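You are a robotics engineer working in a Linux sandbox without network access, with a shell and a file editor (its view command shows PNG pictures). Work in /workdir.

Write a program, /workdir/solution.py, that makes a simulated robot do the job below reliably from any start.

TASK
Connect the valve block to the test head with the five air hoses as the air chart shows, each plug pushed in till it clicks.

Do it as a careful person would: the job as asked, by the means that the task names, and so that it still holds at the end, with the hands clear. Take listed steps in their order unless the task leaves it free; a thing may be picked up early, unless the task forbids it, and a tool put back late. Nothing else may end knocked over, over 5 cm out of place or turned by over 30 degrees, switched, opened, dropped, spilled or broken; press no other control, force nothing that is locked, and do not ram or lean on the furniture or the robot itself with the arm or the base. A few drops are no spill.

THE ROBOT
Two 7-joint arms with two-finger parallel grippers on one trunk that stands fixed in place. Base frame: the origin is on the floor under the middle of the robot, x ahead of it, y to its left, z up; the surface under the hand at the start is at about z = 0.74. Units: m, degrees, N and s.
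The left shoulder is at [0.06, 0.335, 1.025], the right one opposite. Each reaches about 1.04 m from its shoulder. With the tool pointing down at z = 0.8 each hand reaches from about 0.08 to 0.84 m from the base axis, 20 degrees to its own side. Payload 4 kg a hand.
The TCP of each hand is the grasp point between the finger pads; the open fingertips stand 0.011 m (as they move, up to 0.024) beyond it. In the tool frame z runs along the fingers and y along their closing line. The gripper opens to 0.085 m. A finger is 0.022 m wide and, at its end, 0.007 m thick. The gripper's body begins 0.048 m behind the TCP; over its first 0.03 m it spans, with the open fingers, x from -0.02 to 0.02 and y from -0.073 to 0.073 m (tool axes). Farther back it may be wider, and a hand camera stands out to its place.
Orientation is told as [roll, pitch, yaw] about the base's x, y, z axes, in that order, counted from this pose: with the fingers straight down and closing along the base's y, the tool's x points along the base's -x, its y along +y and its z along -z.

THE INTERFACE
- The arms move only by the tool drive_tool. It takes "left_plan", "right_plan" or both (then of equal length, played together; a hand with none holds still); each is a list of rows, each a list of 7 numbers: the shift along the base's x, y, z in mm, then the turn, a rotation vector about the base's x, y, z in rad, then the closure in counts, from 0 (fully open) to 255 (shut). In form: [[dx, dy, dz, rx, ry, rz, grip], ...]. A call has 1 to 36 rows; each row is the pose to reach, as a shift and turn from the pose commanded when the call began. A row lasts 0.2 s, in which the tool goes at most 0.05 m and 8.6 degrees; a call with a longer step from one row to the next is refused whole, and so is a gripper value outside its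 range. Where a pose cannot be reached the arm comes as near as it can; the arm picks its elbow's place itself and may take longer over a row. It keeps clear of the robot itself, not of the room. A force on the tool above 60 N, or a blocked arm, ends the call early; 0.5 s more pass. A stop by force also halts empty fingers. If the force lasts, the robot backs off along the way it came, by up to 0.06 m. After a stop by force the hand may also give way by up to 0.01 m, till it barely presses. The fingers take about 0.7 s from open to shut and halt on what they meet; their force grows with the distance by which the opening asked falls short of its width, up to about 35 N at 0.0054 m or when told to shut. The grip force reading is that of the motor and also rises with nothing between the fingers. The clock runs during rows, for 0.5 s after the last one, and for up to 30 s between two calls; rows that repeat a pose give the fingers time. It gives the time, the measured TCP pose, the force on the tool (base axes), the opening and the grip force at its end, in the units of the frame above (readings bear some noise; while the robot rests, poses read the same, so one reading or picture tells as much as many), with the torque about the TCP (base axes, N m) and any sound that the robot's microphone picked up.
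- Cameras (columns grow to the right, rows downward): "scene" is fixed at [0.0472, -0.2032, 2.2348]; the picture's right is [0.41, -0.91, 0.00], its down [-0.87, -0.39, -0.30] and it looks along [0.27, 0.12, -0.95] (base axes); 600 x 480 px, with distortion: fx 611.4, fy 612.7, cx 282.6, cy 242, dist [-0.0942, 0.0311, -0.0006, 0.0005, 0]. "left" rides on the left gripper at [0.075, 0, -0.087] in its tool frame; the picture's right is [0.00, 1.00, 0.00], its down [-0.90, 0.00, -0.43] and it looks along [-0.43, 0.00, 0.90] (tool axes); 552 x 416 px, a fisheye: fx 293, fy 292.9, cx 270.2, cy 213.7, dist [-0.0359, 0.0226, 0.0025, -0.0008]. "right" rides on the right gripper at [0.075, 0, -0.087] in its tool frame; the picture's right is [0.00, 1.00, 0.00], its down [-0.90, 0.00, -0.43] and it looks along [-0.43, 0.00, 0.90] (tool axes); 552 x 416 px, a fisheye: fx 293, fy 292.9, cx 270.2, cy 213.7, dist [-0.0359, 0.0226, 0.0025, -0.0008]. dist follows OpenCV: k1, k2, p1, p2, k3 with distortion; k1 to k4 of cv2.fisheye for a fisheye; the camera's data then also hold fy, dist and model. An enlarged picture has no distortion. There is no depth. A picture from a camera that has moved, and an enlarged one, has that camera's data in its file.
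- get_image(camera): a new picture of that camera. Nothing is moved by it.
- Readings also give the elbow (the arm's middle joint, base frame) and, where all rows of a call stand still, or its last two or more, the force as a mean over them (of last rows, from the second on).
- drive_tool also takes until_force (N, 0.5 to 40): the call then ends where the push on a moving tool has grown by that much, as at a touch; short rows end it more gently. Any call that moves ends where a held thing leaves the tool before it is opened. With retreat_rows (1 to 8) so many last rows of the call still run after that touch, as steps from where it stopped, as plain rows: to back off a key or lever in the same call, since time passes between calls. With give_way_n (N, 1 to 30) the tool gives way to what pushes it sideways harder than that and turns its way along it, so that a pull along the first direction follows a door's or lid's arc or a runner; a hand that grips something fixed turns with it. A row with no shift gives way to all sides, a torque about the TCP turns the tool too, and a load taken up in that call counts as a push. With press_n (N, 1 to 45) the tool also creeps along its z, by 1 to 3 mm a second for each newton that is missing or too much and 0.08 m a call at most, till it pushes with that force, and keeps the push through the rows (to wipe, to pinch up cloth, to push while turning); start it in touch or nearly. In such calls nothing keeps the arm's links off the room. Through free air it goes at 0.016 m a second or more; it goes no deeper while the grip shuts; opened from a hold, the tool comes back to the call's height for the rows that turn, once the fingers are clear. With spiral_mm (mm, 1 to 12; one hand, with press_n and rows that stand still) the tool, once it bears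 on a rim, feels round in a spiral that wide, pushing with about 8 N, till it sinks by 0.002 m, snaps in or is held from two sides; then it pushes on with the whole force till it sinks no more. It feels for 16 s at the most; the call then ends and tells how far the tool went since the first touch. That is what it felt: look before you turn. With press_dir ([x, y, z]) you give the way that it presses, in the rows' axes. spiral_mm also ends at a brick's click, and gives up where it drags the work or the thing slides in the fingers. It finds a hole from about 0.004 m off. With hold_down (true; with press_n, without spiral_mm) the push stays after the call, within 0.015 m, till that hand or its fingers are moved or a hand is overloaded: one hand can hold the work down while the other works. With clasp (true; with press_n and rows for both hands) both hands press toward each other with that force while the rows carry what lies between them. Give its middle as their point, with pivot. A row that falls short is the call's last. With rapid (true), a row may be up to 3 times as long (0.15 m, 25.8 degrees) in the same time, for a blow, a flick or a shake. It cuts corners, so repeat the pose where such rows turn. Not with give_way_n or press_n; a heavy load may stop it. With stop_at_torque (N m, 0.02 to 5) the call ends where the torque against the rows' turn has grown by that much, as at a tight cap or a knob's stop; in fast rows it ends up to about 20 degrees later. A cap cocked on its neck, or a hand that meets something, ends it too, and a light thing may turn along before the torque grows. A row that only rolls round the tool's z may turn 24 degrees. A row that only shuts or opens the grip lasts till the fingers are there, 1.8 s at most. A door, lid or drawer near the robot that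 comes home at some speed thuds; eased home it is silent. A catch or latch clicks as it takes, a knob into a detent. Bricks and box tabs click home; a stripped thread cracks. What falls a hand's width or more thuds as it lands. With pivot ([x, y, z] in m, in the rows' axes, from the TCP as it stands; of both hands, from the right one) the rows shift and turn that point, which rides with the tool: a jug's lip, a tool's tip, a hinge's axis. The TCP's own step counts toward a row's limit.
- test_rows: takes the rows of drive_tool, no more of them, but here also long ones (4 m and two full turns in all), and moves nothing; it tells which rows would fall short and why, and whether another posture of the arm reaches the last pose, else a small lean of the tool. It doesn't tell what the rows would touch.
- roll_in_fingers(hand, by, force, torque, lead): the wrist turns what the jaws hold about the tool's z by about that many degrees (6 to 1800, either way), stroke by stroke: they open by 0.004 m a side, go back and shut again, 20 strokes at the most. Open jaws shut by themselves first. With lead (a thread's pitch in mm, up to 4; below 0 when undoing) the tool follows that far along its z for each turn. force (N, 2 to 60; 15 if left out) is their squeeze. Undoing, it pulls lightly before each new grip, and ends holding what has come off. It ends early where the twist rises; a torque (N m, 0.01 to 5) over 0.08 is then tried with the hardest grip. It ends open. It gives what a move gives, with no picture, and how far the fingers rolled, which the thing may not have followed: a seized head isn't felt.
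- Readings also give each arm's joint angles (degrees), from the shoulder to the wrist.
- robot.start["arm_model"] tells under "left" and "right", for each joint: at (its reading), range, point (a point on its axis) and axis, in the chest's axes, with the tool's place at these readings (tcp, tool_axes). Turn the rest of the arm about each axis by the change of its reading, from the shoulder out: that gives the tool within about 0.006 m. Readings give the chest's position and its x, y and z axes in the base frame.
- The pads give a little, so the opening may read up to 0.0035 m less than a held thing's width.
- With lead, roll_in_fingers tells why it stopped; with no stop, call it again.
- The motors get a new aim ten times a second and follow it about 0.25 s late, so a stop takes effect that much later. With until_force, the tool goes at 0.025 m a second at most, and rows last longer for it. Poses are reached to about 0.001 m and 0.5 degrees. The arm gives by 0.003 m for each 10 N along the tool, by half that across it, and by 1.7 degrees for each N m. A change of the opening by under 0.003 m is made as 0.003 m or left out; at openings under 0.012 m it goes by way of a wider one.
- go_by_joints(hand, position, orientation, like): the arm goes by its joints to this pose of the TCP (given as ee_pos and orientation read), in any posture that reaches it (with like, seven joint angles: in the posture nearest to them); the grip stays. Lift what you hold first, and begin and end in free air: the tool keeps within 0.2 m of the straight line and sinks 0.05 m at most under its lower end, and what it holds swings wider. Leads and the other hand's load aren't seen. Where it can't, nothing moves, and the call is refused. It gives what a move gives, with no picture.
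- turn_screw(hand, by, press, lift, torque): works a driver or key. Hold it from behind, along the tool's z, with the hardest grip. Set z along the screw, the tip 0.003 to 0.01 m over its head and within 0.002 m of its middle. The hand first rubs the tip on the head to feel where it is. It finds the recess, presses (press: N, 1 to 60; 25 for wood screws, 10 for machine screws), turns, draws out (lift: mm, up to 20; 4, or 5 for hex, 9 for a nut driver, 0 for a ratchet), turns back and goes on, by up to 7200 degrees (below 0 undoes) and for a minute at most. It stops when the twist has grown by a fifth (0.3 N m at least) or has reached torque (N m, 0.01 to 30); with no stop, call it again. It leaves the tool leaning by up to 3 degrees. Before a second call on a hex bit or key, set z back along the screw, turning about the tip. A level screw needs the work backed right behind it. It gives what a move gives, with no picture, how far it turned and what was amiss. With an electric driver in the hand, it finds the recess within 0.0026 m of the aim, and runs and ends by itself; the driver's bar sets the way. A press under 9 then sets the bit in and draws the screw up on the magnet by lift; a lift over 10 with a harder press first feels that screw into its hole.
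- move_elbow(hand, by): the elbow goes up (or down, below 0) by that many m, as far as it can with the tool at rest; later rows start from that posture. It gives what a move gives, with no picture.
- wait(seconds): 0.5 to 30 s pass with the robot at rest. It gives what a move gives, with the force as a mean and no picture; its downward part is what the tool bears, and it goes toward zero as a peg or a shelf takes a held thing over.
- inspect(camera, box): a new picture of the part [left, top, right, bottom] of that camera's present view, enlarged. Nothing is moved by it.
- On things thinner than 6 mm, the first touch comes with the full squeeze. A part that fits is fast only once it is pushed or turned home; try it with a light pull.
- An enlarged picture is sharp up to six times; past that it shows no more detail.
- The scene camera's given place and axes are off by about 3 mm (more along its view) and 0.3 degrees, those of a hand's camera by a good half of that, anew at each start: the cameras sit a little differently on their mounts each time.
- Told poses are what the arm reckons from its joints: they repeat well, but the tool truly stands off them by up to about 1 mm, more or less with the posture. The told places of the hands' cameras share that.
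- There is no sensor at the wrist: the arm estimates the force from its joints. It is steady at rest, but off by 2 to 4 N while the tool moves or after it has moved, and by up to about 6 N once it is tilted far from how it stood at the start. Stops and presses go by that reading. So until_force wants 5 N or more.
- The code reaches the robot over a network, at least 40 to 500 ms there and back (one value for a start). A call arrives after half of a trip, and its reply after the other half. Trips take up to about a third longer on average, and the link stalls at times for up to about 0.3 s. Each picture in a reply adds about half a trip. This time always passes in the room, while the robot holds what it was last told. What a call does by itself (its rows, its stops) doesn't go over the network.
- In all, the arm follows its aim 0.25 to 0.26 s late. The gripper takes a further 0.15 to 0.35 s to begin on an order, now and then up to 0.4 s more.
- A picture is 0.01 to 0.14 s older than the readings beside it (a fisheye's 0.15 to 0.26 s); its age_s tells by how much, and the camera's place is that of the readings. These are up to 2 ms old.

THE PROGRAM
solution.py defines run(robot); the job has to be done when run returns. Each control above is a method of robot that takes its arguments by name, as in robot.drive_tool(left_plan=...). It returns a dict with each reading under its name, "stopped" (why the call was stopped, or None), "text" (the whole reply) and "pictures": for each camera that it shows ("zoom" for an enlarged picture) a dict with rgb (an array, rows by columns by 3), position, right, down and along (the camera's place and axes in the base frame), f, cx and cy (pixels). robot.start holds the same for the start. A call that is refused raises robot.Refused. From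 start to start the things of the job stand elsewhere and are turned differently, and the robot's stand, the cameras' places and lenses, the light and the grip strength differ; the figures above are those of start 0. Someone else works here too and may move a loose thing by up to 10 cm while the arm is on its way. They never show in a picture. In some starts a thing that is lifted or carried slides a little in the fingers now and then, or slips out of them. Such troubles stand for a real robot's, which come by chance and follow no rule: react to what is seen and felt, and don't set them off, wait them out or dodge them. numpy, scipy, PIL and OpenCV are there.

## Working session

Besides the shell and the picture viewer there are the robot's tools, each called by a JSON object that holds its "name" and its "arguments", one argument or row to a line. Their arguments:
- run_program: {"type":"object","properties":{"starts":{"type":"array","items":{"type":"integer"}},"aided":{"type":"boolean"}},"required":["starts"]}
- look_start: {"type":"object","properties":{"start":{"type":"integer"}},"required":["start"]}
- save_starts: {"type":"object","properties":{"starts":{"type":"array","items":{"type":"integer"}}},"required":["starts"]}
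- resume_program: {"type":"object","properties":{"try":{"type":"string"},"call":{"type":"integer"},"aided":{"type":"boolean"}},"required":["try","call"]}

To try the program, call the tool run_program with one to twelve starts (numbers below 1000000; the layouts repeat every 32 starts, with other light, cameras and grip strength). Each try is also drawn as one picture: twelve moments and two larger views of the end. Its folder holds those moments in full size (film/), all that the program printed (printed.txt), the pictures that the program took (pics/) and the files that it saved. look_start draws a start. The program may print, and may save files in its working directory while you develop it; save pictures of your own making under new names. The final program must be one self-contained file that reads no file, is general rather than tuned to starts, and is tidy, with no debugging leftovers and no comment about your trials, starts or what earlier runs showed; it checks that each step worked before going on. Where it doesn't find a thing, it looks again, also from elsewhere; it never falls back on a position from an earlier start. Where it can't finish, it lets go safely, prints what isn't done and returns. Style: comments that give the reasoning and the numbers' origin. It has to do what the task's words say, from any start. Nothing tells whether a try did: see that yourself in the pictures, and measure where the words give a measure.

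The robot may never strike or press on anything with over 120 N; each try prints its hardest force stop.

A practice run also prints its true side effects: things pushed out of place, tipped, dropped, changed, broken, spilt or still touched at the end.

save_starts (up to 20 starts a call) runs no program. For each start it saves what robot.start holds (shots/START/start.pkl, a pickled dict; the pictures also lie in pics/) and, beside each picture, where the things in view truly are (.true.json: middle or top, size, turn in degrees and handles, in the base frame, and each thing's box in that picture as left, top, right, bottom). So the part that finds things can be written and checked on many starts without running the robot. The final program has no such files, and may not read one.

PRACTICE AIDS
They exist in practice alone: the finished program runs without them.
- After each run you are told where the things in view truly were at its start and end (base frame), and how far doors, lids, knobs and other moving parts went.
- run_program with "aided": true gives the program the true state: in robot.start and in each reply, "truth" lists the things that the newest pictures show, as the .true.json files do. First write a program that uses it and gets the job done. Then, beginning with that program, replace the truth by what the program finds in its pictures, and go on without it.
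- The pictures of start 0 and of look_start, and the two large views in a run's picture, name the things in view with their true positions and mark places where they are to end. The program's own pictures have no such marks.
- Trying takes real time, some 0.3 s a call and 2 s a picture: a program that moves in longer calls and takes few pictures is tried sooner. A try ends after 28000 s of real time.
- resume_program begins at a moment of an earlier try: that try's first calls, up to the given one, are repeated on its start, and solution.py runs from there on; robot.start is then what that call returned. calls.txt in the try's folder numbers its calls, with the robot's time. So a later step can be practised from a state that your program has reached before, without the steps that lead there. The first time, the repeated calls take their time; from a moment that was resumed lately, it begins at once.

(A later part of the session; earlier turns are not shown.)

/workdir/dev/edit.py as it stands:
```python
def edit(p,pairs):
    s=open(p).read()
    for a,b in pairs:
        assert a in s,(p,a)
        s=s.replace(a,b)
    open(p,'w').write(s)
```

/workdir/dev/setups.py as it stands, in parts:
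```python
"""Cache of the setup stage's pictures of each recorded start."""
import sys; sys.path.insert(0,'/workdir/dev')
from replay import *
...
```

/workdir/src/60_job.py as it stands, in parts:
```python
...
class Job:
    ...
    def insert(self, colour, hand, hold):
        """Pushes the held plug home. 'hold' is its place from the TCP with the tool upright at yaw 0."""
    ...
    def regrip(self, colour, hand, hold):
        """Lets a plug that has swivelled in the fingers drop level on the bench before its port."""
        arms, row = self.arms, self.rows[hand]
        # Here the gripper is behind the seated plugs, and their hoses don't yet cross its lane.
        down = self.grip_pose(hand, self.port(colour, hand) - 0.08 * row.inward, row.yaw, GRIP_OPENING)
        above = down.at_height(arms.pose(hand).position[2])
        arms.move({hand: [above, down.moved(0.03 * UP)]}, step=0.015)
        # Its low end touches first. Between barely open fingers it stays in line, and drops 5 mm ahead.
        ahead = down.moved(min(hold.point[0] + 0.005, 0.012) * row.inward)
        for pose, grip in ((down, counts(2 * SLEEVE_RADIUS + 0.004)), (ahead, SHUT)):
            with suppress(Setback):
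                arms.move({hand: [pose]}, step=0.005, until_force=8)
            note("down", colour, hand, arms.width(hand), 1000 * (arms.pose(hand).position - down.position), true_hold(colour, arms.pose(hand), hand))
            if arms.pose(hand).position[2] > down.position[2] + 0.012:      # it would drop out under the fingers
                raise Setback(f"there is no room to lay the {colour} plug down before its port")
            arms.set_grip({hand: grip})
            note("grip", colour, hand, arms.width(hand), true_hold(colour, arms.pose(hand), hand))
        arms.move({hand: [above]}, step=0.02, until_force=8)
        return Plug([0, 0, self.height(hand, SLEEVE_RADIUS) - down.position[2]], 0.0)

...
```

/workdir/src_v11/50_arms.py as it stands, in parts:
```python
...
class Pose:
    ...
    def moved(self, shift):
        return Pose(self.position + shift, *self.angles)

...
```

```bash
cd /workdir; for r in $(ls runs | tail -4); do echo == $r; grep -v "lying\|round\|seat\| down " runs/$r/notes.txt | cut -c1-130 | awk '/grip/{g++; if(g%2==1) next} {print}' | grep -v "^\[[0-9]*\] hold" ; done
```

```text
== 079_start301
[58] grip green left 0.016 [  8.2  -0.7 -16.2] tilt 0 yaw 90.0
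[63] press green left [13.1 -0.4  0.7] [-0.4 -0.2  0.1] 1 d from two [  7.9  -1.  -15.4] tilt 1 yaw 89.0
[77] grip green right 0.016 [  3.9  -0.1 -15.9] tilt -1 yaw 89.0
[82] press green right [12.4  0.8  0.4] [ 0.4 -2.4 -0.2] 1 d from two [  4.1  -0.3 -16. ] tilt -0 yaw 91.0
[95] unwind left [-80.6, 31.4, -100.5, 105.2, 31.2, 82.5, 153.8]
[119] grip yellow left 0.0163 [ 12.5  -1.  -15.5] tilt 0 yaw 91.0
[124] press yellow left [13.1 -0.6  0.1] [-0.3  0.5  0.3] 1 d from two [ 12.5  -0.7 -15.1] tilt 1 yaw 90.0
[138] grip yellow right 0.016 [ 13.3  -0.2 -15. ] tilt -4 yaw 94.0
[143] press yellow right [15.1  0.8 -1.5] [ 0.2 -2.6 -0.2] 1 d from two [ 12.7  -0.3 -15.2] tilt -4 yaw 91.0
[167] grip white left 0.0163 [ 10.   -0.1 -16. ] tilt -3 yaw 91.0
[172] press white left [13.9 -0.4 -0. ] [-0.2 -3.2  0.2] 1 d from two [ 10.1  -0.8 -16. ] tilt -3 yaw 90.0
[186] grip white right 0.016 [ 10.    0.3 -17.3] tilt -0 yaw 90.0
[191] press white right [14.2  0.6 -1.3] [ 0.1  1.5 -0.1] 1 d from two [ 10.1  -0.2 -17.2] tilt 0 yaw 90.0
[215] grip red left 0.016 [ 10.9  -0.  -16.4] tilt -0 yaw 90.0
[220] press red left [13.8 -0.6 -0.8] [-0.3  0.8  0.3] 1 d from two [ 10.6  -0.7 -16.2] tilt 1 yaw 90.0
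[234] grip red right 0.016 [  9.5  -0.5 -17.6] tilt -2 yaw 89.0
[239] press red right [14.3  0.7 -1.3] [-0.  -1.4 -0.1] 1 d from two [  9.6  -0.4 -17.5] tilt -2 yaw 90.0
[252] PRINT Trying again: stopped in row 5 (left hand): the held thing left the tool; the commanded pose is now the measured one
[279] grip blue left 0.016 [  3.8  -1.  -15.2] tilt -6 yaw 93.0
[284] press blue left [13.4 -0.4  0.9] [-0.4 -6.3  0.1] 1 d from two [  3.5  -0.9 -14.8] tilt -6 yaw 90.0
[298] grip blue right 0.0167 [  6.    0.4 -14.1] tilt -6 yaw 88.0
[303] press blue right [7.6 0.7 0.6] [ 0.3 -7.5 -0.2] 0 d from two [  5.8  -0.2 -14.4] tilt -4 yaw 92.0
[304] press blue right [7.9 0.6 0.4] [ 0.7 -8.8 -0.5] 0  [  5.6   0.  -13.6] tilt -5 yaw 93.0
[305] press blue right [8.3 0.6 1.3] [  0.5 -11.8  -0.8] 0  [  5.1  -0.1 -13.3] tilt -8 yaw 93.0
[306] press blue right [12.4  0.7  0.7] [ 0.7 -6.8 -0.5] 1  [  5.1  -0.1 -13.6] tilt -7 yaw 90.0
[322] PRINT All five hoses are connected as the chart shows.
[322] PRINT cpu 39.3
== 079_start302
[38] grip green left 0.0172 [  4.6  -0.6 -14.7] tilt -1 yaw 89.0
[50] grip green left 0.016 [  8.1  -0.5 -15.6] tilt -1 yaw 90.0
[55] press green left [13.4 -0.4 -0.4] [-0.2 -0.4  0.2] 1 d from two [  7.8  -0.6 -15.6] tilt -0 yaw 90.0
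[69] grip green right 0.016 [  9.7   0.2 -14.6] tilt 0 yaw 90.0
[74] press green right [15.1  0.9 -3.5] [ 0.4  1.3 -0.5] 1 d from two [  9.   -0.4 -14.9] tilt 0 yaw 90.0
[98] grip white left 0.016 [  8.1   0.1 -16.7] tilt -1 yaw 90.0
[103] press white left [13.7 -0.2 -0.6] [-0.5  0.6  0.1] 1 d from two [  8.4  -1.  -17.1] tilt -0 yaw 90.0
[117] grip white right 0.016 [ 10.1   0.1 -18.5] tilt 0 yaw 90.0
[122] press white right [13.8  1.  -2.5] [ 0.1 -0.2 -0.2] 1 d from two [ 10.6  -0.7 -18.6] tilt -0 yaw 90.0
[161] grip yellow left 0.016 [ 17.7   0.1 -15.8] tilt 0 yaw 89.0
[166] press yellow left [14.1 -0.6 -2.5] [-0.3  2.  -0.1] 1 d from two [ 17.1  -0.5 -15. ] tilt 2 yaw 90.0
[180] grip yellow right 0.016 [  8.5   0.4 -16.3] tilt -7 yaw 86.0
[185] press yellow right [13.7  0.6 -2.3] [ 0.4 -7.3  0. ] 1 d from two [  8.3  -0.1 -15.9] tilt -7 yaw 90.0
[211] grip blue left 0.0164 [  3.1   0.1 -13.8] tilt -10 yaw 95.0
[223] grip blue left 0.0168 [ 6.  -0.6 -6.3] tilt -8 yaw 92.0
[228] press blue left [ 5.2 -0.4  0.5] [-0.6 -9.4  0.1] 0 d from two [ 6.1  0.2 -6.4] tilt -5 yaw 87.0
[229] press blue left [ 5.5 -0.3  0.6] [ -0.4 -10.9   0.2] 0  [ 5.7 -0.9 -6.9] tilt -5 yaw 86.0
[230] press blue left [ 5.8 -0.3  1.1] [ -0.4 -13.8   0.2] 0  [ 5.4 -0.9 -6.3] tilt -7 yaw 86.0
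[231] press blue left [ 6.6 -0.4  0.6] [-0.8 -8.8  0.1] 0  [ 5.7 -0.9 -6.6] tilt -7 yaw 88.0
[232] press blue left [11.1 -0.2  0.1] [-0.6 -5.4  0.4] 1  [ 5.2 -1.  -6.3] tilt -5 yaw 90.0
[248] grip blue right 0.0168 [  5.8  -0.2 -15.8] tilt -6 yaw 88.0
[253] press blue right [11.9  0.5 -1.4] [ 0.3 -5.9 -0.1] 1 d from two [  6.2  -0.  -15.2] tilt -5 yaw 91.0
[277] grip red left 0.0164 [  9.2  -0.7 -16.6] tilt 1 yaw 89.0
[282] press red left [12.5 -0.5  0.6] [-0.6  1.3 -0.2] 1 d from two [  9.3  -0.7 -17. ] tilt 1 yaw 89.0
[296] grip red right 0.016 [ 10.9   0.7 -17.3] tilt -2 yaw 90.0
[301] press red right [14.6  0.7 -3.3] [ 0.1 -1.9 -0.2] 1 d from two [ 10.7  -0.4 -17.6] tilt -2 yaw 90.0
[315] PRINT All five hoses are connected as the chart shows.
[315] PRINT cpu 27.6
== 079_start346
[69] grip green left 0.016 [ 10.3   0.4 -16. ] tilt 2 yaw -89.0
[74] press green left [14.  -0.2 -0.9] [-0.3  2.6  0.2] 1 d from two [ 10.4   0.1 -16.5] tilt 2 yaw -90.0
[88] grip green right 0.0164 [ 10.    0.3 -15.9] tilt 1 yaw -89.0
[93] press green right [13.9 -0.4 -0.4] [0.2 1.5 0.1] 1 d from two [  9.7   0.8 -16. ] tilt 1 yaw -90.0
[117] grip yellow left 0.016 [ 11.5   0.  -15.8] tilt -1 yaw 91.0
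[122] press yellow left [14.7 -0.  -0.7] [-0.2  0.1  0.2] 1 d from two [ 11.3  -0.  -15.6] tilt -1 yaw 90.0
[136] grip yellow right 0.016 [  9.6   0.9 -16.2] tilt 0 yaw 90.0
[141] press yellow right [14.6 -0.3 -0.9] [0.1 1.3 0. ] 1 d from two [  9.3   0.7 -16.4] tilt 0 yaw 89.0
[165] grip red left 0.0164 [ 10.6  -0.2 -16.5] tilt 1 yaw 90.0
[170] press red left [13.9  0.  -0.4] [-0.1  1.8  0.1] 1 d from two [ 10.2  -0.  -16.9] tilt 2 yaw 90.0
[184] grip red right 0.016 [  9.4  -0.1 -17.3] tilt -2 yaw 89.0
[189] press red right [15.6 -0.3 -0.4] [-0.  -1.   0.1] 1 d from two [  8.1   0.7 -17.6] tilt -1 yaw 90.0
[213] grip white left 0.016 [  9.3   0.3 -15.8] tilt -7 yaw 91.0
[218] press white left [14.7 -0.  -1. ] [ 0.  -6.4  0.3] 1 d from two [  8.8   0.1 -15.7] tilt -7 yaw 90.0
[232] grip white right 0.016 [  8.8   0.4 -17.5] tilt 0 yaw 90.0
[237] press white right [14.6 -0.3 -1.4] [ 0.1  2.2 -0.3] 1 d from two [  9.4   0.7 -17.6] tilt 1 yaw 90.0
[261] grip blue left 0.0172 [  2.4   0.3 -15.3] tilt -8 yaw 93.0
[273] grip blue left 0.0168 [  5.5   0.1 -13.7] tilt -10 yaw 94.0
[278] press blue left [11.   0.1  1.7] [  0.1 -11.6   0. ] 1 d from two [  5.7  -0.  -13.1] tilt -11 yaw 89.0
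[292] grip blue right 0.0175 [  4.8   0.7 -16.1] tilt -8 yaw 89.0
[304] grip blue right 0.016 [  9.5   0.4 -14.4] tilt -8 yaw 85.0
[309] press blue right [14.9 -0.1 -1. ] [ 0.2 -7.7 -0.3] 1 d from two [  9.6   0.5 -14.9] tilt -9 yaw 90.0
[323] PRINT All five hoses are connected as the chart shows.
[323] PRINT cpu 49.4
== 079_start388
[0] unwind right [122.6, -29.5, 73.5, 92.5, 28.4, 95.7, 131.7]
[49] grip green left 0.0176 [  4.2  -0.4 -15.8] tilt -2 yaw 89.0
[61] grip green left 0.0161 [  9.5  -0.  -15.6] tilt -1 yaw 91.0
[66] press green left [14.3 -0.8 -1. ] [-0.4 -0.9  0.4] 1 d from two [  9.   -0.1 -15.3] tilt -1 yaw 90.0
[80] grip green right 0.0165 [  5.   -1.3 -16. ] tilt -1 yaw 90.0
[85] press green right [11.7 -0.4  0.6] [ 0.1 -1.4  0. ] 1 d from two [  4.7  -1.3 -15.2] tilt -0 yaw 91.0
[109] grip yellow left 0.0161 [ 13.   -0.  -15.2] tilt 0 yaw 91.0
[114] press yellow left [14.5 -0.5 -1. ] [-0.2  1.2  0.3] 1 d from two [ 13.6  -0.3 -15.3] tilt 0 yaw 91.0
[128] grip yellow right 0.0161 [  9.6  -1.3 -14.8] tilt -4 yaw 88.0
[133] press yellow right [13.6 -0.5  0.2] [ 0.3  8.7 -0.1] 1 d from two [  9.8  -1.1 -13.7] tilt 9 yaw 90.0
[157] grip white left 0.0161 [  9.5  -0.4 -15.9] tilt -3 yaw 90.0
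[162] press white left [14.  -0.5 -1.2] [-0.2 -1.8  0.3] 1 d from two [  9.6  -0.3 -16.2] tilt -3 yaw 90.0
[176] grip white right 0.0161 [ 11.8  -0.9 -17.3] tilt 0 yaw 89.0
[181] press white right [14.8 -0.4 -0.9] [-0.1  1.4  0. ] 1 d from two [ 11.4  -1.4 -17.3] tilt 0 yaw 90.0
[205] grip blue left 0.0167 [  2.9  -0.8 -15.2] tilt -6 yaw 92.0
[217] grip blue left 0.0161 [  7.9  -0.5 -13.2] tilt -8 yaw 94.0
[222] press blue left [12.8 -0.4 -0. ] [-0.1 -8.9  0.4] 1 d from two [  7.6  -0.4 -13.2] tilt -8 yaw 90.0
[236] grip blue right 0.0167 [  4.8  -1.  -14.5] tilt -3 yaw 89.0
[241] press blue right [ 7.  -0.7  1.4] [ 0.1 -5.7  0.1] 0 d from two [  4.9  -1.  -14.8] tilt -3 yaw 92.0
[242] press blue right [ 7.1 -0.5  1.4] [ 0.4 -6.9 -0.3] 0  [  4.8  -1.1 -14.3] tilt -3 yaw 93.0
[243] press blue right [ 7.4 -0.5  2.4] [  0.3 -10.1  -0.6] 0  [  5.4  -1.1 -14.3] tilt -6 yaw 93.0
[244] press blue right [11.2 -0.5  1.6] [ 0.2 -4.8 -0.2] 1  [  4.7  -1.2 -14.2] tilt -5 yaw 90.0
[270] grip red left 0.0165 [ 10.   -0.  -16.2] tilt 1 yaw 89.0
[275] press red left [14.1 -0.5  0. ] [-0.1  1.6  0.3] 1 d from two [ 10.1  -0.4 -16.4] tilt 2 yaw 90.0
[289] grip red right 0.0161 [  9.7  -1.4 -17.7] tilt -1 yaw 90.0
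[294] press red right [14.  -0.7 -0.8] [ 0.1  1.  -0.1] 1 d from two [  9.2  -1.  -17. ] tilt 1 yaw 90.0
[308] PRINT All five hoses are connected as the chart shows.
[308] PRINT cpu 25
```

```bash
cd /workdir && cat > /tmp/e.py <<'EOF'
import sys; sys.path.insert(0,'/workdir/dev')
from edit import edit
edit('/workdir/src/60_job.py',[
('''it stays in line, and drops 5 mm ahead.
        ahead = down.moved(min(hold.point[0] + 0.005, 0.012) * row.inward)''','''it stays in line, but slides some 3 mm on.
        ahead = down.moved(min(hold.point[0] + 0.003, 0.012) * row.inward)'''),
])
EOF
python3 /tmp/e.py; ./build.sh; rm -rf src_v12; cp -r src src_v12
```

```text
(no output)
```

{"name": "run_program", "arguments": {
  "starts": [544,545,546,547,548,549,550,551,552,553,554,555],
  "aided": true
}}

```text
start 544: the program ran to its end; ended at 480 s after 221 calls; force stops 0; side effects: none; picture: runs/080_start544/film.png
truly, at the start (base frame, m): blue air hose middle [0.312, -0.117, 0.744]; blue hose plug middle [0.282, 0.167, 0.748], turned -174.0 degrees; blue hose plug middle [0.343, -0.4, 0.748], turned 6.0 degrees; red air hose middle [0.388, 0.078, 0.744]; red hose plug middle [0.441, 0.358, 0.748], turned 169.0 degrees; red hose plug middle [0.334, -0.202, 0.749], turned -11.0 degrees; green air hose middle [0.332, -0.01, 0.744]; green hose plug middle [0.313, 0.274, 0.748], turned -176.0 degrees; green hose plug middle [0.351, -0.294, 0.748], turned 4.0 degrees; yellow air hose middle [0.487, 0.019, 0.744]; yellow hose plug middle [0.484, 0.303, 0.748], turned -173.0 degrees; yellow hose plug middle [0.483, -0.265, 0.748], turned 1.0 degrees; white air hose middle [0.479, -0.084, 0.746]; white hose plug middle [0.431, 0.197, 0.749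], turned 15.0 degrees; white hose plug middle [0.503, -0.367, 0.749], turned 178.0 degrees
truly, at the end (base frame, m): blue air hose middle [0.382, -0.034, 0.764]; blue hose plug middle [0.52, 0.08, 0.792], turned 90.0 degrees; blue hose plug middle [0.52, -0.108, 0.792], turned 91.0 degrees; red air hose middle [0.392, -0.013, 0.768]; red hose plug middle [0.52, 0.152, 0.792], turned 90.0 degrees; red hose plug middle [0.52, -0.144, 0.792], turned 90.0 degrees; green air hose middle [0.378, -0.083, 0.77]; green hose plug middle [0.52, 0.008, 0.792], turned 90.0 degrees; green hose plug middle [0.52, -0.18, 0.792], turned 90.0 degrees; yellow air hose middle [0.398, -0.041, 0.765]; yellow hose plug middle [0.52, 0.116, 0.792], turned 90.0 degrees; yellow hose plug middle [0.52, -0.216, 0.792], turned 90.0 degrees; white air hose middle [0.39, -0.103, 0.771]; white hose plug middle [0.52, 0.044, 0.792], turned -91.0 degrees; white hose plug middle [0.52, -0.252, 0.792], turned -90.0 degrees
All five hoses are connected as the chart shows.
cpu 61.6

start 545: the program ran to its end; ended at 410 s after 186 calls; force stops 0; side effects: none; picture: runs/080_start545/film.png
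truly, at the start (base frame, m): blue air hose middle [0.311, 0.066, 0.744]; blue hose plug middle [0.297, 0.351, 0.748], turned -177.0 degrees; blue hose plug middle [0.326, -0.219, 0.748], turned 3.0 degrees; red air hose middle [0.36, -0.03, 0.744]; red hose plug middle [0.348, 0.254, 0.748], turned -178.0 degrees; red hose plug middle [0.372, -0.315, 0.748], turned 2.0 degrees; green air hose middle [0.448, 0.084, 0.744]; green hose plug middle [0.485, 0.366, 0.748], turned 173.0 degrees; green hose plug middle [0.411, -0.199, 0.748], turned -7.0 degrees; yellow air hose middle [0.531, 0.07, 0.746]; yellow hose plug middle [0.53, 0.352, 0.748], turned 168.0 degrees; yellow hose plug middle [0.563, -0.212, 0.748], turned 3.0 degrees; white air hose middle [0.525, 0.078, 0.744]; white hose plug middle [0.598, 0.352, 0.748], turned 170.0 degrees; white hose plug middle [0.486, -0.2, 0.748], turned 6.0 degrees
truly, at the end (base frame, m): blue air hose middle [0.428, 0.04, 0.769]; blue hose plug middle [0.57, 0.13, 0.792], turned 90.0 degrees; blue hose plug middle [0.57, -0.058, 0.792], turned 90.0 degrees; red air hose middle [0.439, 0.054, 0.769]; red hose plug middle [0.57, 0.202, 0.792], turned 90.0 degrees; red hose plug middle [0.57, -0.094, 0.792], turned 90.0 degrees; green air hose middle [0.429, -0.036, 0.766]; green hose plug middle [0.57, 0.058, 0.792], turned 90.0 degrees; green hose plug middle [0.57, -0.13, 0.792], turned 90.0 degrees; yellow air hose middle [0.447, 0.0, 0.765]; yellow hose plug middle [0.57, 0.166, 0.792], turned 90.0 degrees; yellow hose plug middle [0.57, -0.166, 0.792], turned 90.0 degrees; white air hose middle [0.44, -0.052, 0.765]; white hose plug middle [0.57, 0.094, 0.792], turned 90.0 degrees; white hose plug middle [0.57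, -0.202, 0.792], turned 90.0 degrees; air chart middle [0.778, 0.34, 0.873], turned -81.0 degrees
All five hoses are connected as the chart shows.
cpu 29.1

start 546: the program ran to its end; ended at 348 s after 170 calls; force stops 0; side effects: none; picture: runs/080_start546/film.png
truly, at the start (base frame, m): blue air hose middle [0.365, -0.106, 0.744]; blue hose plug middle [0.365, 0.179, 0.748], turned 180.0 degrees; blue hose plug middle [0.364, -0.391, 0.748], turned 0.0 degrees; red air hose middle [0.515, -0.025, 0.744]; red hose plug middle [0.516, 0.26, 0.748], turned -177.0 degrees; red hose plug middle [0.516, -0.31, 0.748], turned 0.0 degrees; green air hose middle [0.455, -0.172, 0.744]; green hose plug middle [0.458, 0.113, 0.748], turned 179.0 degrees; green hose plug middle [0.452, -0.457, 0.748], turned -1.0 degrees; yellow air hose middle [0.55, -0.104, 0.745]; yellow hose plug middle [0.484, 0.172, 0.748], turned -158.0 degrees; yellow hose plug middle [0.596, -0.386, 0.748], turned 9.0 degrees; white air hose middle [0.606, -0.171, 0.744]; white hose plug middle [0.576, 0.112, 0.748], turned -174.0 degrees; white hose plug middle [0.636, -0.455, 0.748], turned 6.0 degrees
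truly, at the end (base frame, m): blue air hose middle [0.478, -0.062, 0.771]; blue hose plug middle [0.62, 0.03, 0.792], turned 90.0 degrees; blue hose plug middle [0.62, -0.158, 0.792], turned 90.0 degrees; red air hose middle [0.495, -0.07, 0.767]; red hose plug middle [0.62, 0.102, 0.792], turned 91.0 degrees; red hose plug middle [0.62, -0.194, 0.792], turned 90.0 degrees; green air hose middle [0.482, -0.11, 0.769]; green hose plug middle [0.62, -0.042, 0.792], turned 89.0 degrees; green hose plug middle [0.62, -0.23, 0.792], turned 90.0 degrees; yellow air hose middle [0.496, -0.104, 0.769]; yellow hose plug middle [0.62, 0.066, 0.792], turned 90.0 degrees; yellow hose plug middle [0.62, -0.266, 0.792], turned 90.0 degrees; white air hose middle [0.496, -0.136, 0.765]; white hose plug middle [0.62, -0.006, 0.792], turned 90.0 degrees; white hose plug middle [0.62, -0.302, 0.792], turned 90.0 degrees; air chart middle [0.844, 0.229, 0.873], turned -85.0 degrees
All five hoses are connected as the chart shows.
cpu 26.3

start 547: the program ran to its end; ended at 376 s after 170 calls; force stops 0; side effects: none; picture: runs/080_start547/film.png
truly, at the start (base frame, m): blue air hose middle [0.283, -0.124, 0.744]; blue hose plug middle [0.295, 0.16, 0.748], turned 177.0 degrees; blue hose plug middle [0.27, -0.409, 0.748], turned -3.0 degrees; red air hose middle [0.318, 0.018, 0.744]; red hose plug middle [0.306, 0.303, 0.748], turned -178.0 degrees; red hose plug middle [0.329, -0.267, 0.748], turned 2.0 degrees; green air hose middle [0.466, 0.009, 0.746]; green hose plug middle [0.463, 0.294, 0.748], turned 176.0 degrees; green hose plug middle [0.476, -0.275, 0.748], turned 2.0 degrees; yellow air hose middle [0.41, 0.051, 0.744]; yellow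 hose plug middle [0.429, 0.336, 0.748], turned 176.0 degrees; yellow hose plug middle [0.391, -0.233, 0.748], turned -4.0 degrees; white air hose middle [0.466, -0.124, 0.744]; white hose plug middle [0.494, 0.159, 0.748], turned 174.0 degrees; white hose plug middle [0.442, -0.408, 0.748], turned -3.0 degrees; air chart middle [0.738, 0.245, 0.873], turned -71.0 degrees
truly, at the end (base frame, m): blue air hose middle [0.378, -0.01, 0.769]; blue hose plug middle [0.52, 0.08, 0.792], turned 90.0 degrees; blue hose plug middle [0.52, -0.108, 0.792], turned 90.0 degrees; red air hose middle [0.389, 0.004, 0.769]; red hose plug middle [0.52, 0.152, 0.792], turned 90.0 degrees; red hose plug middle [0.52, -0.144, 0.792], turned 90.0 degrees; green air hose middle [0.379, -0.086, 0.766]; green hose plug middle [0.52, 0.008, 0.792], turned 90.0 degrees; green hose plug middle [0.52, -0.18, 0.792], turned 90.0 degrees; yellow air hose middle [0.397, -0.05, 0.765]; yellow hose plug middle [0.52, 0.116, 0.792], turned 90.0 degrees; yellow hose plug middle [0.52, -0.216, 0.792], turned 90.0 degrees; white air hose middle [0.391, -0.103, 0.765]; white hose plug middle [0.52, 0.044, 0.792], turned 90.0 degrees; white hose plug middle [0.52, -0.252, 0.792], turned 90.0 degrees; air chart middle [0.738, 0.245, 0.873], turned -71.0 degrees
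All five hoses are connected as the chart shows.
cpu 25.5

start 548: the program ran to its end; ended at 414 s after 177 calls; force stops 0; side effects: none; picture: runs/080_start548/film.png
truly, at the start (base frame, m): blue air hose middle [0.372, 0.007, 0.744]; blue hose plug middle [0.375, 0.291, 0.748], turned -179.0 degrees; blue hose plug middle [0.329, -0.272, 0.748], turned -20.0 degrees; red air hose middle [0.396, -0.111, 0.744]; red hose plug middle [0.403, 0.174, 0.748], turned 178.0 degrees; red hose plug middle [0.388, -0.396, 0.748], turned -2.0 degrees; green air hose middle [0.559, -0.012, 0.744]; green hose plug middle [0.546, 0.272, 0.748], turned -177.0 degrees; green hose plug middle [0.572, -0.297, 0.748], turned 3.0 degrees; yellow air hose middle [0.621, -0.151, 0.744]; yellow hose plug middle [0.608, 0.134, 0.748], turned -177.0 degrees; yellow hose plug middle [0.634, -0.435, 0.748], turned 3.0 degrees; white air hose middle [0.455, 0.019, 0.744]; white hose plug middle [0.473, 0.304, 0.748], turned 176.0 degrees; white hose plug middle [0.437, -0.265, 0.748], turned -4.0 degrees
truly, at the end (base frame, m): blue air hose middle [0.479, -0.064, 0.767]; blue hose plug middle [0.62, 0.03, 0.792], turned 90.0 degrees; blue hose plug middle [0.62, -0.158, 0.792], turned 90.0 degrees; red air hose middle [0.489, -0.046, 0.772]; red hose plug middle [0.62, 0.102, 0.792], turned 90.0 degrees; red hose plug middle [0.62, -0.194, 0.792], turned 90.0 degrees; green air hose middle [0.479, -0.134, 0.765]; green hose plug middle [0.62, -0.042, 0.792], turned 90.0 degrees; green hose plug middle [0.62, -0.23, 0.792], turned 90.0 degrees; yellow air hose middle [0.496, -0.101, 0.768]; yellow hose plug middle [0.62, 0.066, 0.792], turned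 90.0 degrees; yellow hose plug middle [0.62, -0.266, 0.792], turned 90.0 degrees; white air hose middle [0.488, -0.152, 0.774]; white hose plug middle [0.62, -0.006, 0.792], turned 90.0 degrees; white hose plug middle [0.62, -0.302, 0.792], turned 90.0 degrees; air chart middle [0.823, 0.208, 0.873], turned -72.0 degrees
Trying again: the right fingers shut on 18.4 mm
All five hoses are connected as the chart shows.
cpu 21.0

start 549: the program ran to its end; ended at 378 s after 186 calls; force stops 0; side effects: none; picture: runs/080_start549/film.png
truly, at the start (base frame, m): blue air hose middle [0.275, 0.024, 0.744]; blue hose plug middle [0.298, 0.308, 0.748], turned 175.0 degrees; blue hose plug middle [0.251, -0.26, 0.748], turned -5.0 degrees; red air hose middle [0.345, -0.128, 0.744]; red hose plug middle [0.3, 0.154, 0.748], turned -171.0 degrees; red hose plug middle [0.39, -0.409, 0.748], turned 9.0 degrees; green air hose middle [0.429, 0.02, 0.745]; green hose plug middle [0.378, 0.3, 0.748], turned -171.0 degrees; green hose plug middle [0.474, -0.261, 0.748], turned 5.0 degrees; yellow air hose middle [0.445, 0.006, 0.746]; yellow hose plug middle [0.475, 0.288, 0.748], turned 180.0 degrees; yellow hose plug middle [0.387, -0.273, 0.748], turned -13.0 degrees; white air hose middle [0.435, -0.103, 0.745]; white hose plug middle [0.386, 0.17, 0.749], turned -154.0 degrees; white hose plug middle [0.426, -0.385, 0.748], turned 1.0 degrees; air chart middle [0.698, 0.331, 0.873], turned -76.0 degrees
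truly, at the end (base frame, m): blue air hose middle [0.379, -0.016, 0.767]; blue hose plug middle [0.52, 0.08, 0.792], turned 90.0 degrees; blue hose plug middle [0.52, -0.108, 0.792], turned 90.0 degrees; red air hose middle [0.388, 0.005, 0.774]; red hose plug middle [0.52, 0.152, 0.792], turned 90.0 degrees; red hose plug middle [0.52, -0.144, 0.792], turned 90.0 degrees; green air hose middle [0.383, -0.072, 0.765]; green hose plug middle [0.52, 0.008, 0.792], turned 89.0 degrees; green hose plug middle [0.52, -0.18, 0.792], turned 90.0 degrees; yellow air hose middle [0.395, -0.049, 0.769]; yellow hose plug middle [0.52, 0.116, 0.792], turned 90.0 degrees; yellow hose plug middle [0.52, -0.216, 0.792], turned 90.0 degrees; white air hose middle [0.39, -0.104, 0.768]; white hose plug middle [0.52, 0.044, 0.792], turned 91.0 degrees; white hose plug middle [0.52, -0.252, 0.792], turned 90.0 degrees; air chart middle [0.698, 0.331, 0.873], turned -76.0 degrees
Trying again: stopped in row 4 (left hand): the force on the tool changed by as much as was asked; the commanded pose now lies on the row's line, as far along as the tool got
All five hoses are connected as the chart shows.
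cpu 32.1

start 550: the program ran to its end; ended at 423 s after 194 calls; force stops 0; side effects: none; picture: runs/080_start550/film.png
truly, at the start (base frame, m): blue air hose middle [0.343, 0.045, 0.744]; blue hose plug middle [0.375, 0.328, 0.748], turned 173.0 degrees; blue hose plug middle [0.31, -0.238, 0.748], turned -6.0 degrees; red air hose middle [0.494, -0.134, 0.748]; red hose plug middle [0.555, 0.144, 0.748], turned 170.0 degrees; red hose plug middle [0.416, -0.408, 0.748], turned -17.0 degrees; green air hose middle [0.467, -0.17, 0.745]; green hose plug middle [0.416, 0.105, 0.748], turned 176.0 degrees; green hose plug middle [0.557, -0.438, 0.748], turned 15.0 degrees; yellow air hose middle [0.497, 0.039, 0.744]; yellow hose plug middle [0.452, 0.321, 0.748], turned -170.0 degrees; yellow hose plug middle [0.544, -0.242, 0.748], turned 7.0 degrees; white air hose middle [0.489, -0.074, 0.745]; white hose plug middle [0.483, 0.21, 0.748], turned 175.0 degrees; white hose plug middle [0.488, -0.358, 0.748], turned -6.0 degrees
truly, at the end (base frame, m): blue air hose middle [0.428, -0.011, 0.769]; blue hose plug middle [0.57, 0.08, 0.792], turned 90.0 degrees; blue hose plug middle [0.57, -0.108, 0.792], turned 90.0 degrees; red air hose middle [0.441, 0.001, 0.765]; red hose plug middle [0.57, 0.152, 0.792], turned 90.0 degrees; red hose plug middle [0.57, -0.144, 0.792], turned 90.0 degrees; green air hose middle [0.429, -0.086, 0.768]; green hose plug middle [0.57, 0.008, 0.792], turned 90.0 degrees; green hose plug middle [0.57, -0.18, 0.792], turned 90.0 degrees; yellow air hose middle [0.445, -0.051, 0.769]; yellow hose plug middle [0.57, 0.116, 0.792], turned 90.0 degrees; yellow hose plug middle [0.57, -0.216,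 0.792], turned 90.0 degrees; white air hose middle [0.441, -0.104, 0.766]; white hose plug middle [0.57, 0.044, 0.792], turned 90.0 degrees; white hose plug middle [0.57, -0.252, 0.792], turned 90.0 degrees; air chart middle [0.827, 0.226, 0.873], turned -93.0 degrees
All five hoses are connected as the chart shows.
cpu 41.1

start 551: the program ran to its end; ended at 435 s after 201 calls; force stops 0; side effects: none; picture: runs/080_start551/film.png
truly, at the start (base frame, m): blue air hose middle [0.366, 0.025, 0.744]; blue hose plug middle [0.361, 0.31, 0.748], turned -179.0 degrees; blue hose plug middle [0.371, -0.26, 0.748], turned 1.0 degrees; red air hose middle [0.413, 0.044, 0.744]; red hose plug middle [0.405, 0.329, 0.748], turned -178.0 degrees; red hose plug middle [0.421, -0.241, 0.748], turned 2.0 degrees; green air hose middle [0.577, 0.126, 0.744]; green hose plug middle [0.551, 0.41, 0.748], turned -175.0 degrees; green hose plug middle [0.601, -0.158, 0.748], turned 5.0 degrees; yellow air hose middle [0.538, -0.07, 0.745]; yellow hose plug middle [0.614, 0.205, 0.748], turned 162.0 degrees; yellow hose plug middle [0.484, -0.349, 0.748], turned -5.0 degrees; white air hose middle [0.507, 0.066, 0.745]; white hose plug middle [0.476, 0.347, 0.748], turned -177.0 degrees; white hose plug middle [0.6, -0.199, 0.748], turned 32.0 degrees; air chart middle [0.833, 0.234, 0.873], turned -88.0 degrees
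truly, at the end (base frame, m): blue air hose middle [0.479, 0.028, 0.766]; blue hose plug middle [0.62, 0.13, 0.792], turned 90.0 degrees; blue hose plug middle [0.62, -0.058, 0.792], turned 91.0 degrees; red air hose middle [0.492, 0.032, 0.774]; red hose plug middle [0.62, 0.202, 0.792], turned 90.0 degrees; red hose plug middle [0.62, -0.094, 0.792], turned 90.0 degrees; green air hose middle [0.482, -0.02, 0.765]; green hose plug middle [0.62, 0.058, 0.792], turned 89.0 degrees; green hose plug middle [0.62, -0.13, 0.792], turned 90.0 degrees; yellow air hose middle [0.496, 0.002, 0.769]; yellow hose plug middle [0.62, 0.166, 0.792], turned -90.0 degrees; yellow hose plug middle [0.62, -0.166, 0.792], turned -91.0 degrees; white air hose middle [0.495, -0.055, 0.775]; white hose plug middle [0.62, 0.094, 0.792], turned -90.0 degrees; white hose plug middle [0.62, -0.202, 0.792], turned -89.0 degrees; air chart middle [0.833, 0.234, 0.873], turned -88.0 degrees
All five hoses are connected as the chart shows.
cpu 40.7

start 552: the program ran to its end; ended at 393 s after 182 calls; force stops 0; side effects: none; picture: runs/080_start552/film.png
truly, at the start (base frame, m): blue air hose middle [0.348, -0.012, 0.745]; blue hose plug middle [0.372, 0.272, 0.748], turned 175.0 degrees; blue hose plug middle [0.315, -0.295, 0.748], turned -7.0 degrees; red air hose middle [0.335, -0.088, 0.744]; red hose plug middle [0.317, 0.196, 0.748], turned -178.0 degrees; red hose plug middle [0.351, -0.372, 0.748], turned -2.0 degrees; green air hose middle [0.48, -0.032, 0.744]; green hose plug middle [0.535, 0.248, 0.748], turned 169.0 degrees; green hose plug middle [0.425, -0.312, 0.748], turned -11.0 degrees; yellow air hose middle [0.559, -0.03, 0.744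]; yellow hose plug middle [0.59, 0.253, 0.748], turned 174.0 degrees; yellow hose plug middle [0.527, -0.314, 0.748], turned -6.0 degrees; white air hose middle [0.485, -0.15, 0.744]; white hose plug middle [0.548, 0.128, 0.748], turned 167.0 degrees; white hose plug middle [0.421, -0.427, 0.748], turned -13.0 degrees
truly, at the end (base frame, m): blue air hose middle [0.433, -0.093, 0.769]; blue hose plug middle [0.57, 0.03, 0.792], turned 90.0 degrees; blue hose plug middle [0.57, -0.158, 0.792], turned 90.0 degrees; red air hose middle [0.438, -0.045, 0.774]; red hose plug middle [0.57, 0.102, 0.792], turned 90.0 degrees; red hose plug middle [0.57, -0.194, 0.792], turned 90.0 degrees; green air hose middle [0.432, -0.137, 0.764]; green hose plug middle [0.57, -0.042, 0.792], turned 90.0 degrees; green hose plug middle [0.57, -0.23, 0.792], turned 90.0 degrees; yellow air hose middle [0.447, -0.108, 0.768]; yellow hose plug middle [0.57, 0.066, 0.792], turned -89.0 degrees; yellow hose plug middle [0.57, -0.266, 0.792], turned -91.0 degrees; white air hose middle [0.443, -0.135, 0.766]; white hose plug middle [0.57, -0.006, 0.792], turned 90.0 degrees; white hose plug middle [0.57, -0.302, 0.792], turned 89.0 degrees
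All five hoses are connected as the chart shows.
cpu 23.5

start 553: the program ran to its end; ended at 350 s after 183 calls; force stops 0; side effects: none; picture: runs/080_start553/film.png
truly, at the start (base frame, m): blue air hose middle [0.314, 0.077, 0.746]; blue hose plug middle [0.352, 0.355, 0.748], turned -175.0 degrees; blue hose plug middle [0.235, -0.195, 0.748], turned -14.0 degrees; red air hose middle [0.287, 0.019, 0.744]; red hose plug middle [0.283, 0.302, 0.748], turned 172.0 degrees; red hose plug middle [0.294, -0.264, 0.748], turned -6.0 degrees; green air hose middle [0.426, -0.066, 0.744]; green hose plug middle [0.456, 0.215, 0.748], turned -177.0 degrees; green hose plug middle [0.388, -0.346, 0.748], turned 1.0 degrees; yellow air hose middle [0.5, 0.013, 0.744]; yellow hose plug middle [0.518, 0.297, 0.748], turned 176.0 degrees; yellow hose plug middle [0.482, -0.271, 0.748], turned -4.0 degrees; white air hose middle [0.399, 0.01, 0.745]; white hose plug middle [0.385, 0.294, 0.748], turned 176.0 degrees; white hose plug middle [0.446, -0.27, 0.748], turned 12.0 degrees
truly, at the end (base frame, m): blue air hose middle [0.378, 0.029, 0.767]; blue hose plug middle [0.52, 0.13, 0.792], turned 90.0 degrees; blue hose plug middle [0.52, -0.058, 0.792], turned 90.0 degrees; red air hose middle [0.391, 0.036, 0.773]; red hose plug middle [0.52, 0.202, 0.792], turned 90.0 degrees; red hose plug middle [0.52, -0.094, 0.792], turned 90.0 degrees; green air hose middle [0.379, -0.03, 0.766]; green hose plug middle [0.52, 0.058, 0.792], turned 90.0 degrees; green hose plug middle [0.52, -0.13, 0.792], turned 90.0 degrees; yellow air hose middle [0.398, 0.005, 0.765]; yellow hose plug middle [0.52, 0.166, 0.792], turned 90.0 degrees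; yellow hose plug middle [0.52, -0.166, 0.792], turned 90.0 degrees; white air hose middle [0.398, -0.034, 0.766]; white hose plug middle [0.52, 0.094, 0.792], turned 90.0 degrees; white hose plug middle [0.52, -0.202, 0.792], turned 90.0 degrees
Trying again: stopped in row 7 (left hand): the held thing left the tool; the commanded pose is now the measured one
All five hoses are connected as the chart shows.
cpu 16.2

start 554: the program ran to its end; ended at 397 s after 197 calls; force stops 0; side effects: none; picture: runs/080_start554/film.png
truly, at the start (base frame, m): blue air hose middle [0.318, 0.041, 0.744]; blue hose plug middle [0.315, 0.326, 0.748], turned -180.0 degrees; blue hose plug middle [0.32, -0.244, 0.748], turned 1.0 degrees; red air hose middle [0.398, 0.107, 0.744]; red hose plug middle [0.426, 0.391, 0.748], turned 174.0 degrees; red hose plug middle [0.37, -0.176, 0.748], turned -6.0 degrees; green air hose middle [0.503, -0.101, 0.746]; green hose plug middle [0.562, 0.176, 0.748], turned 163.0 degrees; green hose plug middle [0.474, -0.384, 0.748], turned -4.0 degrees; yellow air hose middle [0.532, 0.109, 0.744]; yellow hose plug middle [0.525, 0.394, 0.748], turned -179.0 degrees; yellow hose plug middle [0.539, -0.176, 0.748], turned 1.0 degrees; white air hose middle [0.512, 0.039, 0.744]; white hose plug middle [0.51, 0.323, 0.748], turned 177.0 degrees; white hose plug middle [0.514, -0.246, 0.748], turned -1.0 degrees
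truly, at the end (base frame, m): blue air hose middle [0.43, 0.013, 0.77]; blue hose plug middle [0.57, 0.13, 0.792], turned 90.0 degrees; blue hose plug middle [0.57, -0.058, 0.792], turned 90.0 degrees; red air hose middle [0.444, 0.036, 0.769]; red hose plug middle [0.57, 0.202, 0.792], turned 90.0 degrees; red hose plug middle [0.57, -0.094, 0.792], turned 90.0 degrees; green air hose middle [0.429, -0.036, 0.766]; green hose plug middle [0.57, 0.058, 0.792], turned 90.0 degrees; green hose plug middle [0.57, -0.13, 0.792], turned 90.0 degrees; yellow air hose middle [0.447, -0.002, 0.766]; yellow hose plug middle [0.57, 0.166, 0.792], turned 90.0 degrees; yellow hose plug middle [0.57, -0.166, 0.792], turned 90.0 degrees; white air hose middle [0.445, -0.032, 0.766]; white hose plug middle [0.57, 0.094, 0.792], turned 90.0 degrees; white hose plug middle [0.57, -0.202, 0.792], turned 90.0 degrees; air chart middle [0.818, 0.278, 0.873], turned -101.0 degrees
Trying again: stopped in row 2 (right hand): the held thing left the tool; the commanded pose is now the measured one
All five hoses are connected as the chart shows.
cpu 30.3

start 555: the program ran to its end; ended at 388 s after 192 calls; force stops 0; side effects: none; picture: runs/080_start555/film.png
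truly, at the start (base frame, m): blue air hose middle [0.372, -0.19, 0.746]; blue hose plug middle [0.526, 0.027, 0.749], turned 122.0 degrees; blue hose plug middle [0.333, -0.462, 0.748], turned 1.0 degrees; red air hose middle [0.337, -0.061, 0.744]; red hose plug middle [0.31, 0.222, 0.748], turned -180.0 degrees; red hose plug middle [0.367, -0.345, 0.748], turned 4.0 degrees; green air hose middle [0.383, -0.174, 0.744]; green hose plug middle [0.395, 0.11, 0.748], turned 178.0 degrees; green hose plug middle [0.372, -0.459, 0.748], turned -2.0 degrees; yellow air hose middle [0.545, -0.077, 0.744]; yellow hose plug middle [0.571, 0.207, 0.748], turned 175.0 degrees; yellow hose plug middle [0.523, -0.361, 0.748], turned -4.0 degrees; white air hose middle [0.524, -0.175, 0.744]; white hose plug middle [0.549, 0.109, 0.748], turned 176.0 degrees; white hose plug middle [0.498, -0.459, 0.748], turned -4.0 degrees; air chart middle [0.795, 0.202, 0.873], turned -71.0 degrees
truly, at the end (base frame, m): blue air hose middle [0.431, -0.11, 0.765]; blue hose plug middle [0.57, -0.02, 0.792], turned 90.0 degrees; blue hose plug middle [0.57, -0.208, 0.792], turned 90.0 degrees; red air hose middle [0.439, -0.095, 0.771]; red hose plug middle [0.57, 0.052, 0.792], turned 90.0 degrees; red hose plug middle [0.57, -0.244, 0.792], turned 90.0 degrees; green air hose middle [0.429, -0.182, 0.767]; green hose plug middle [0.57, -0.092, 0.792], turned 90.0 degrees; green hose plug middle [0.57, -0.28, 0.792], turned 90.0 degrees; yellow air hose middle [0.447, -0.151, 0.764]; yellow hose plug middle [0.57, 0.016, 0.792], turned 90.0 degrees; yellow hose plug middle [0.57, -0.316, 0.792], turned 90.0 degrees; white air hose middle [0.44, -0.204, 0.765]; white hose plug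 middle [0.57, -0.056, 0.792], turned 90.0 degrees; white hose plug middle [0.57, -0.352, 0.792], turned 90.0 degrees; air chart middle [0.795, 0.202, 0.873], turned -71.0 degrees
All five hoses are connected as the chart shows.
cpu 29.2
```

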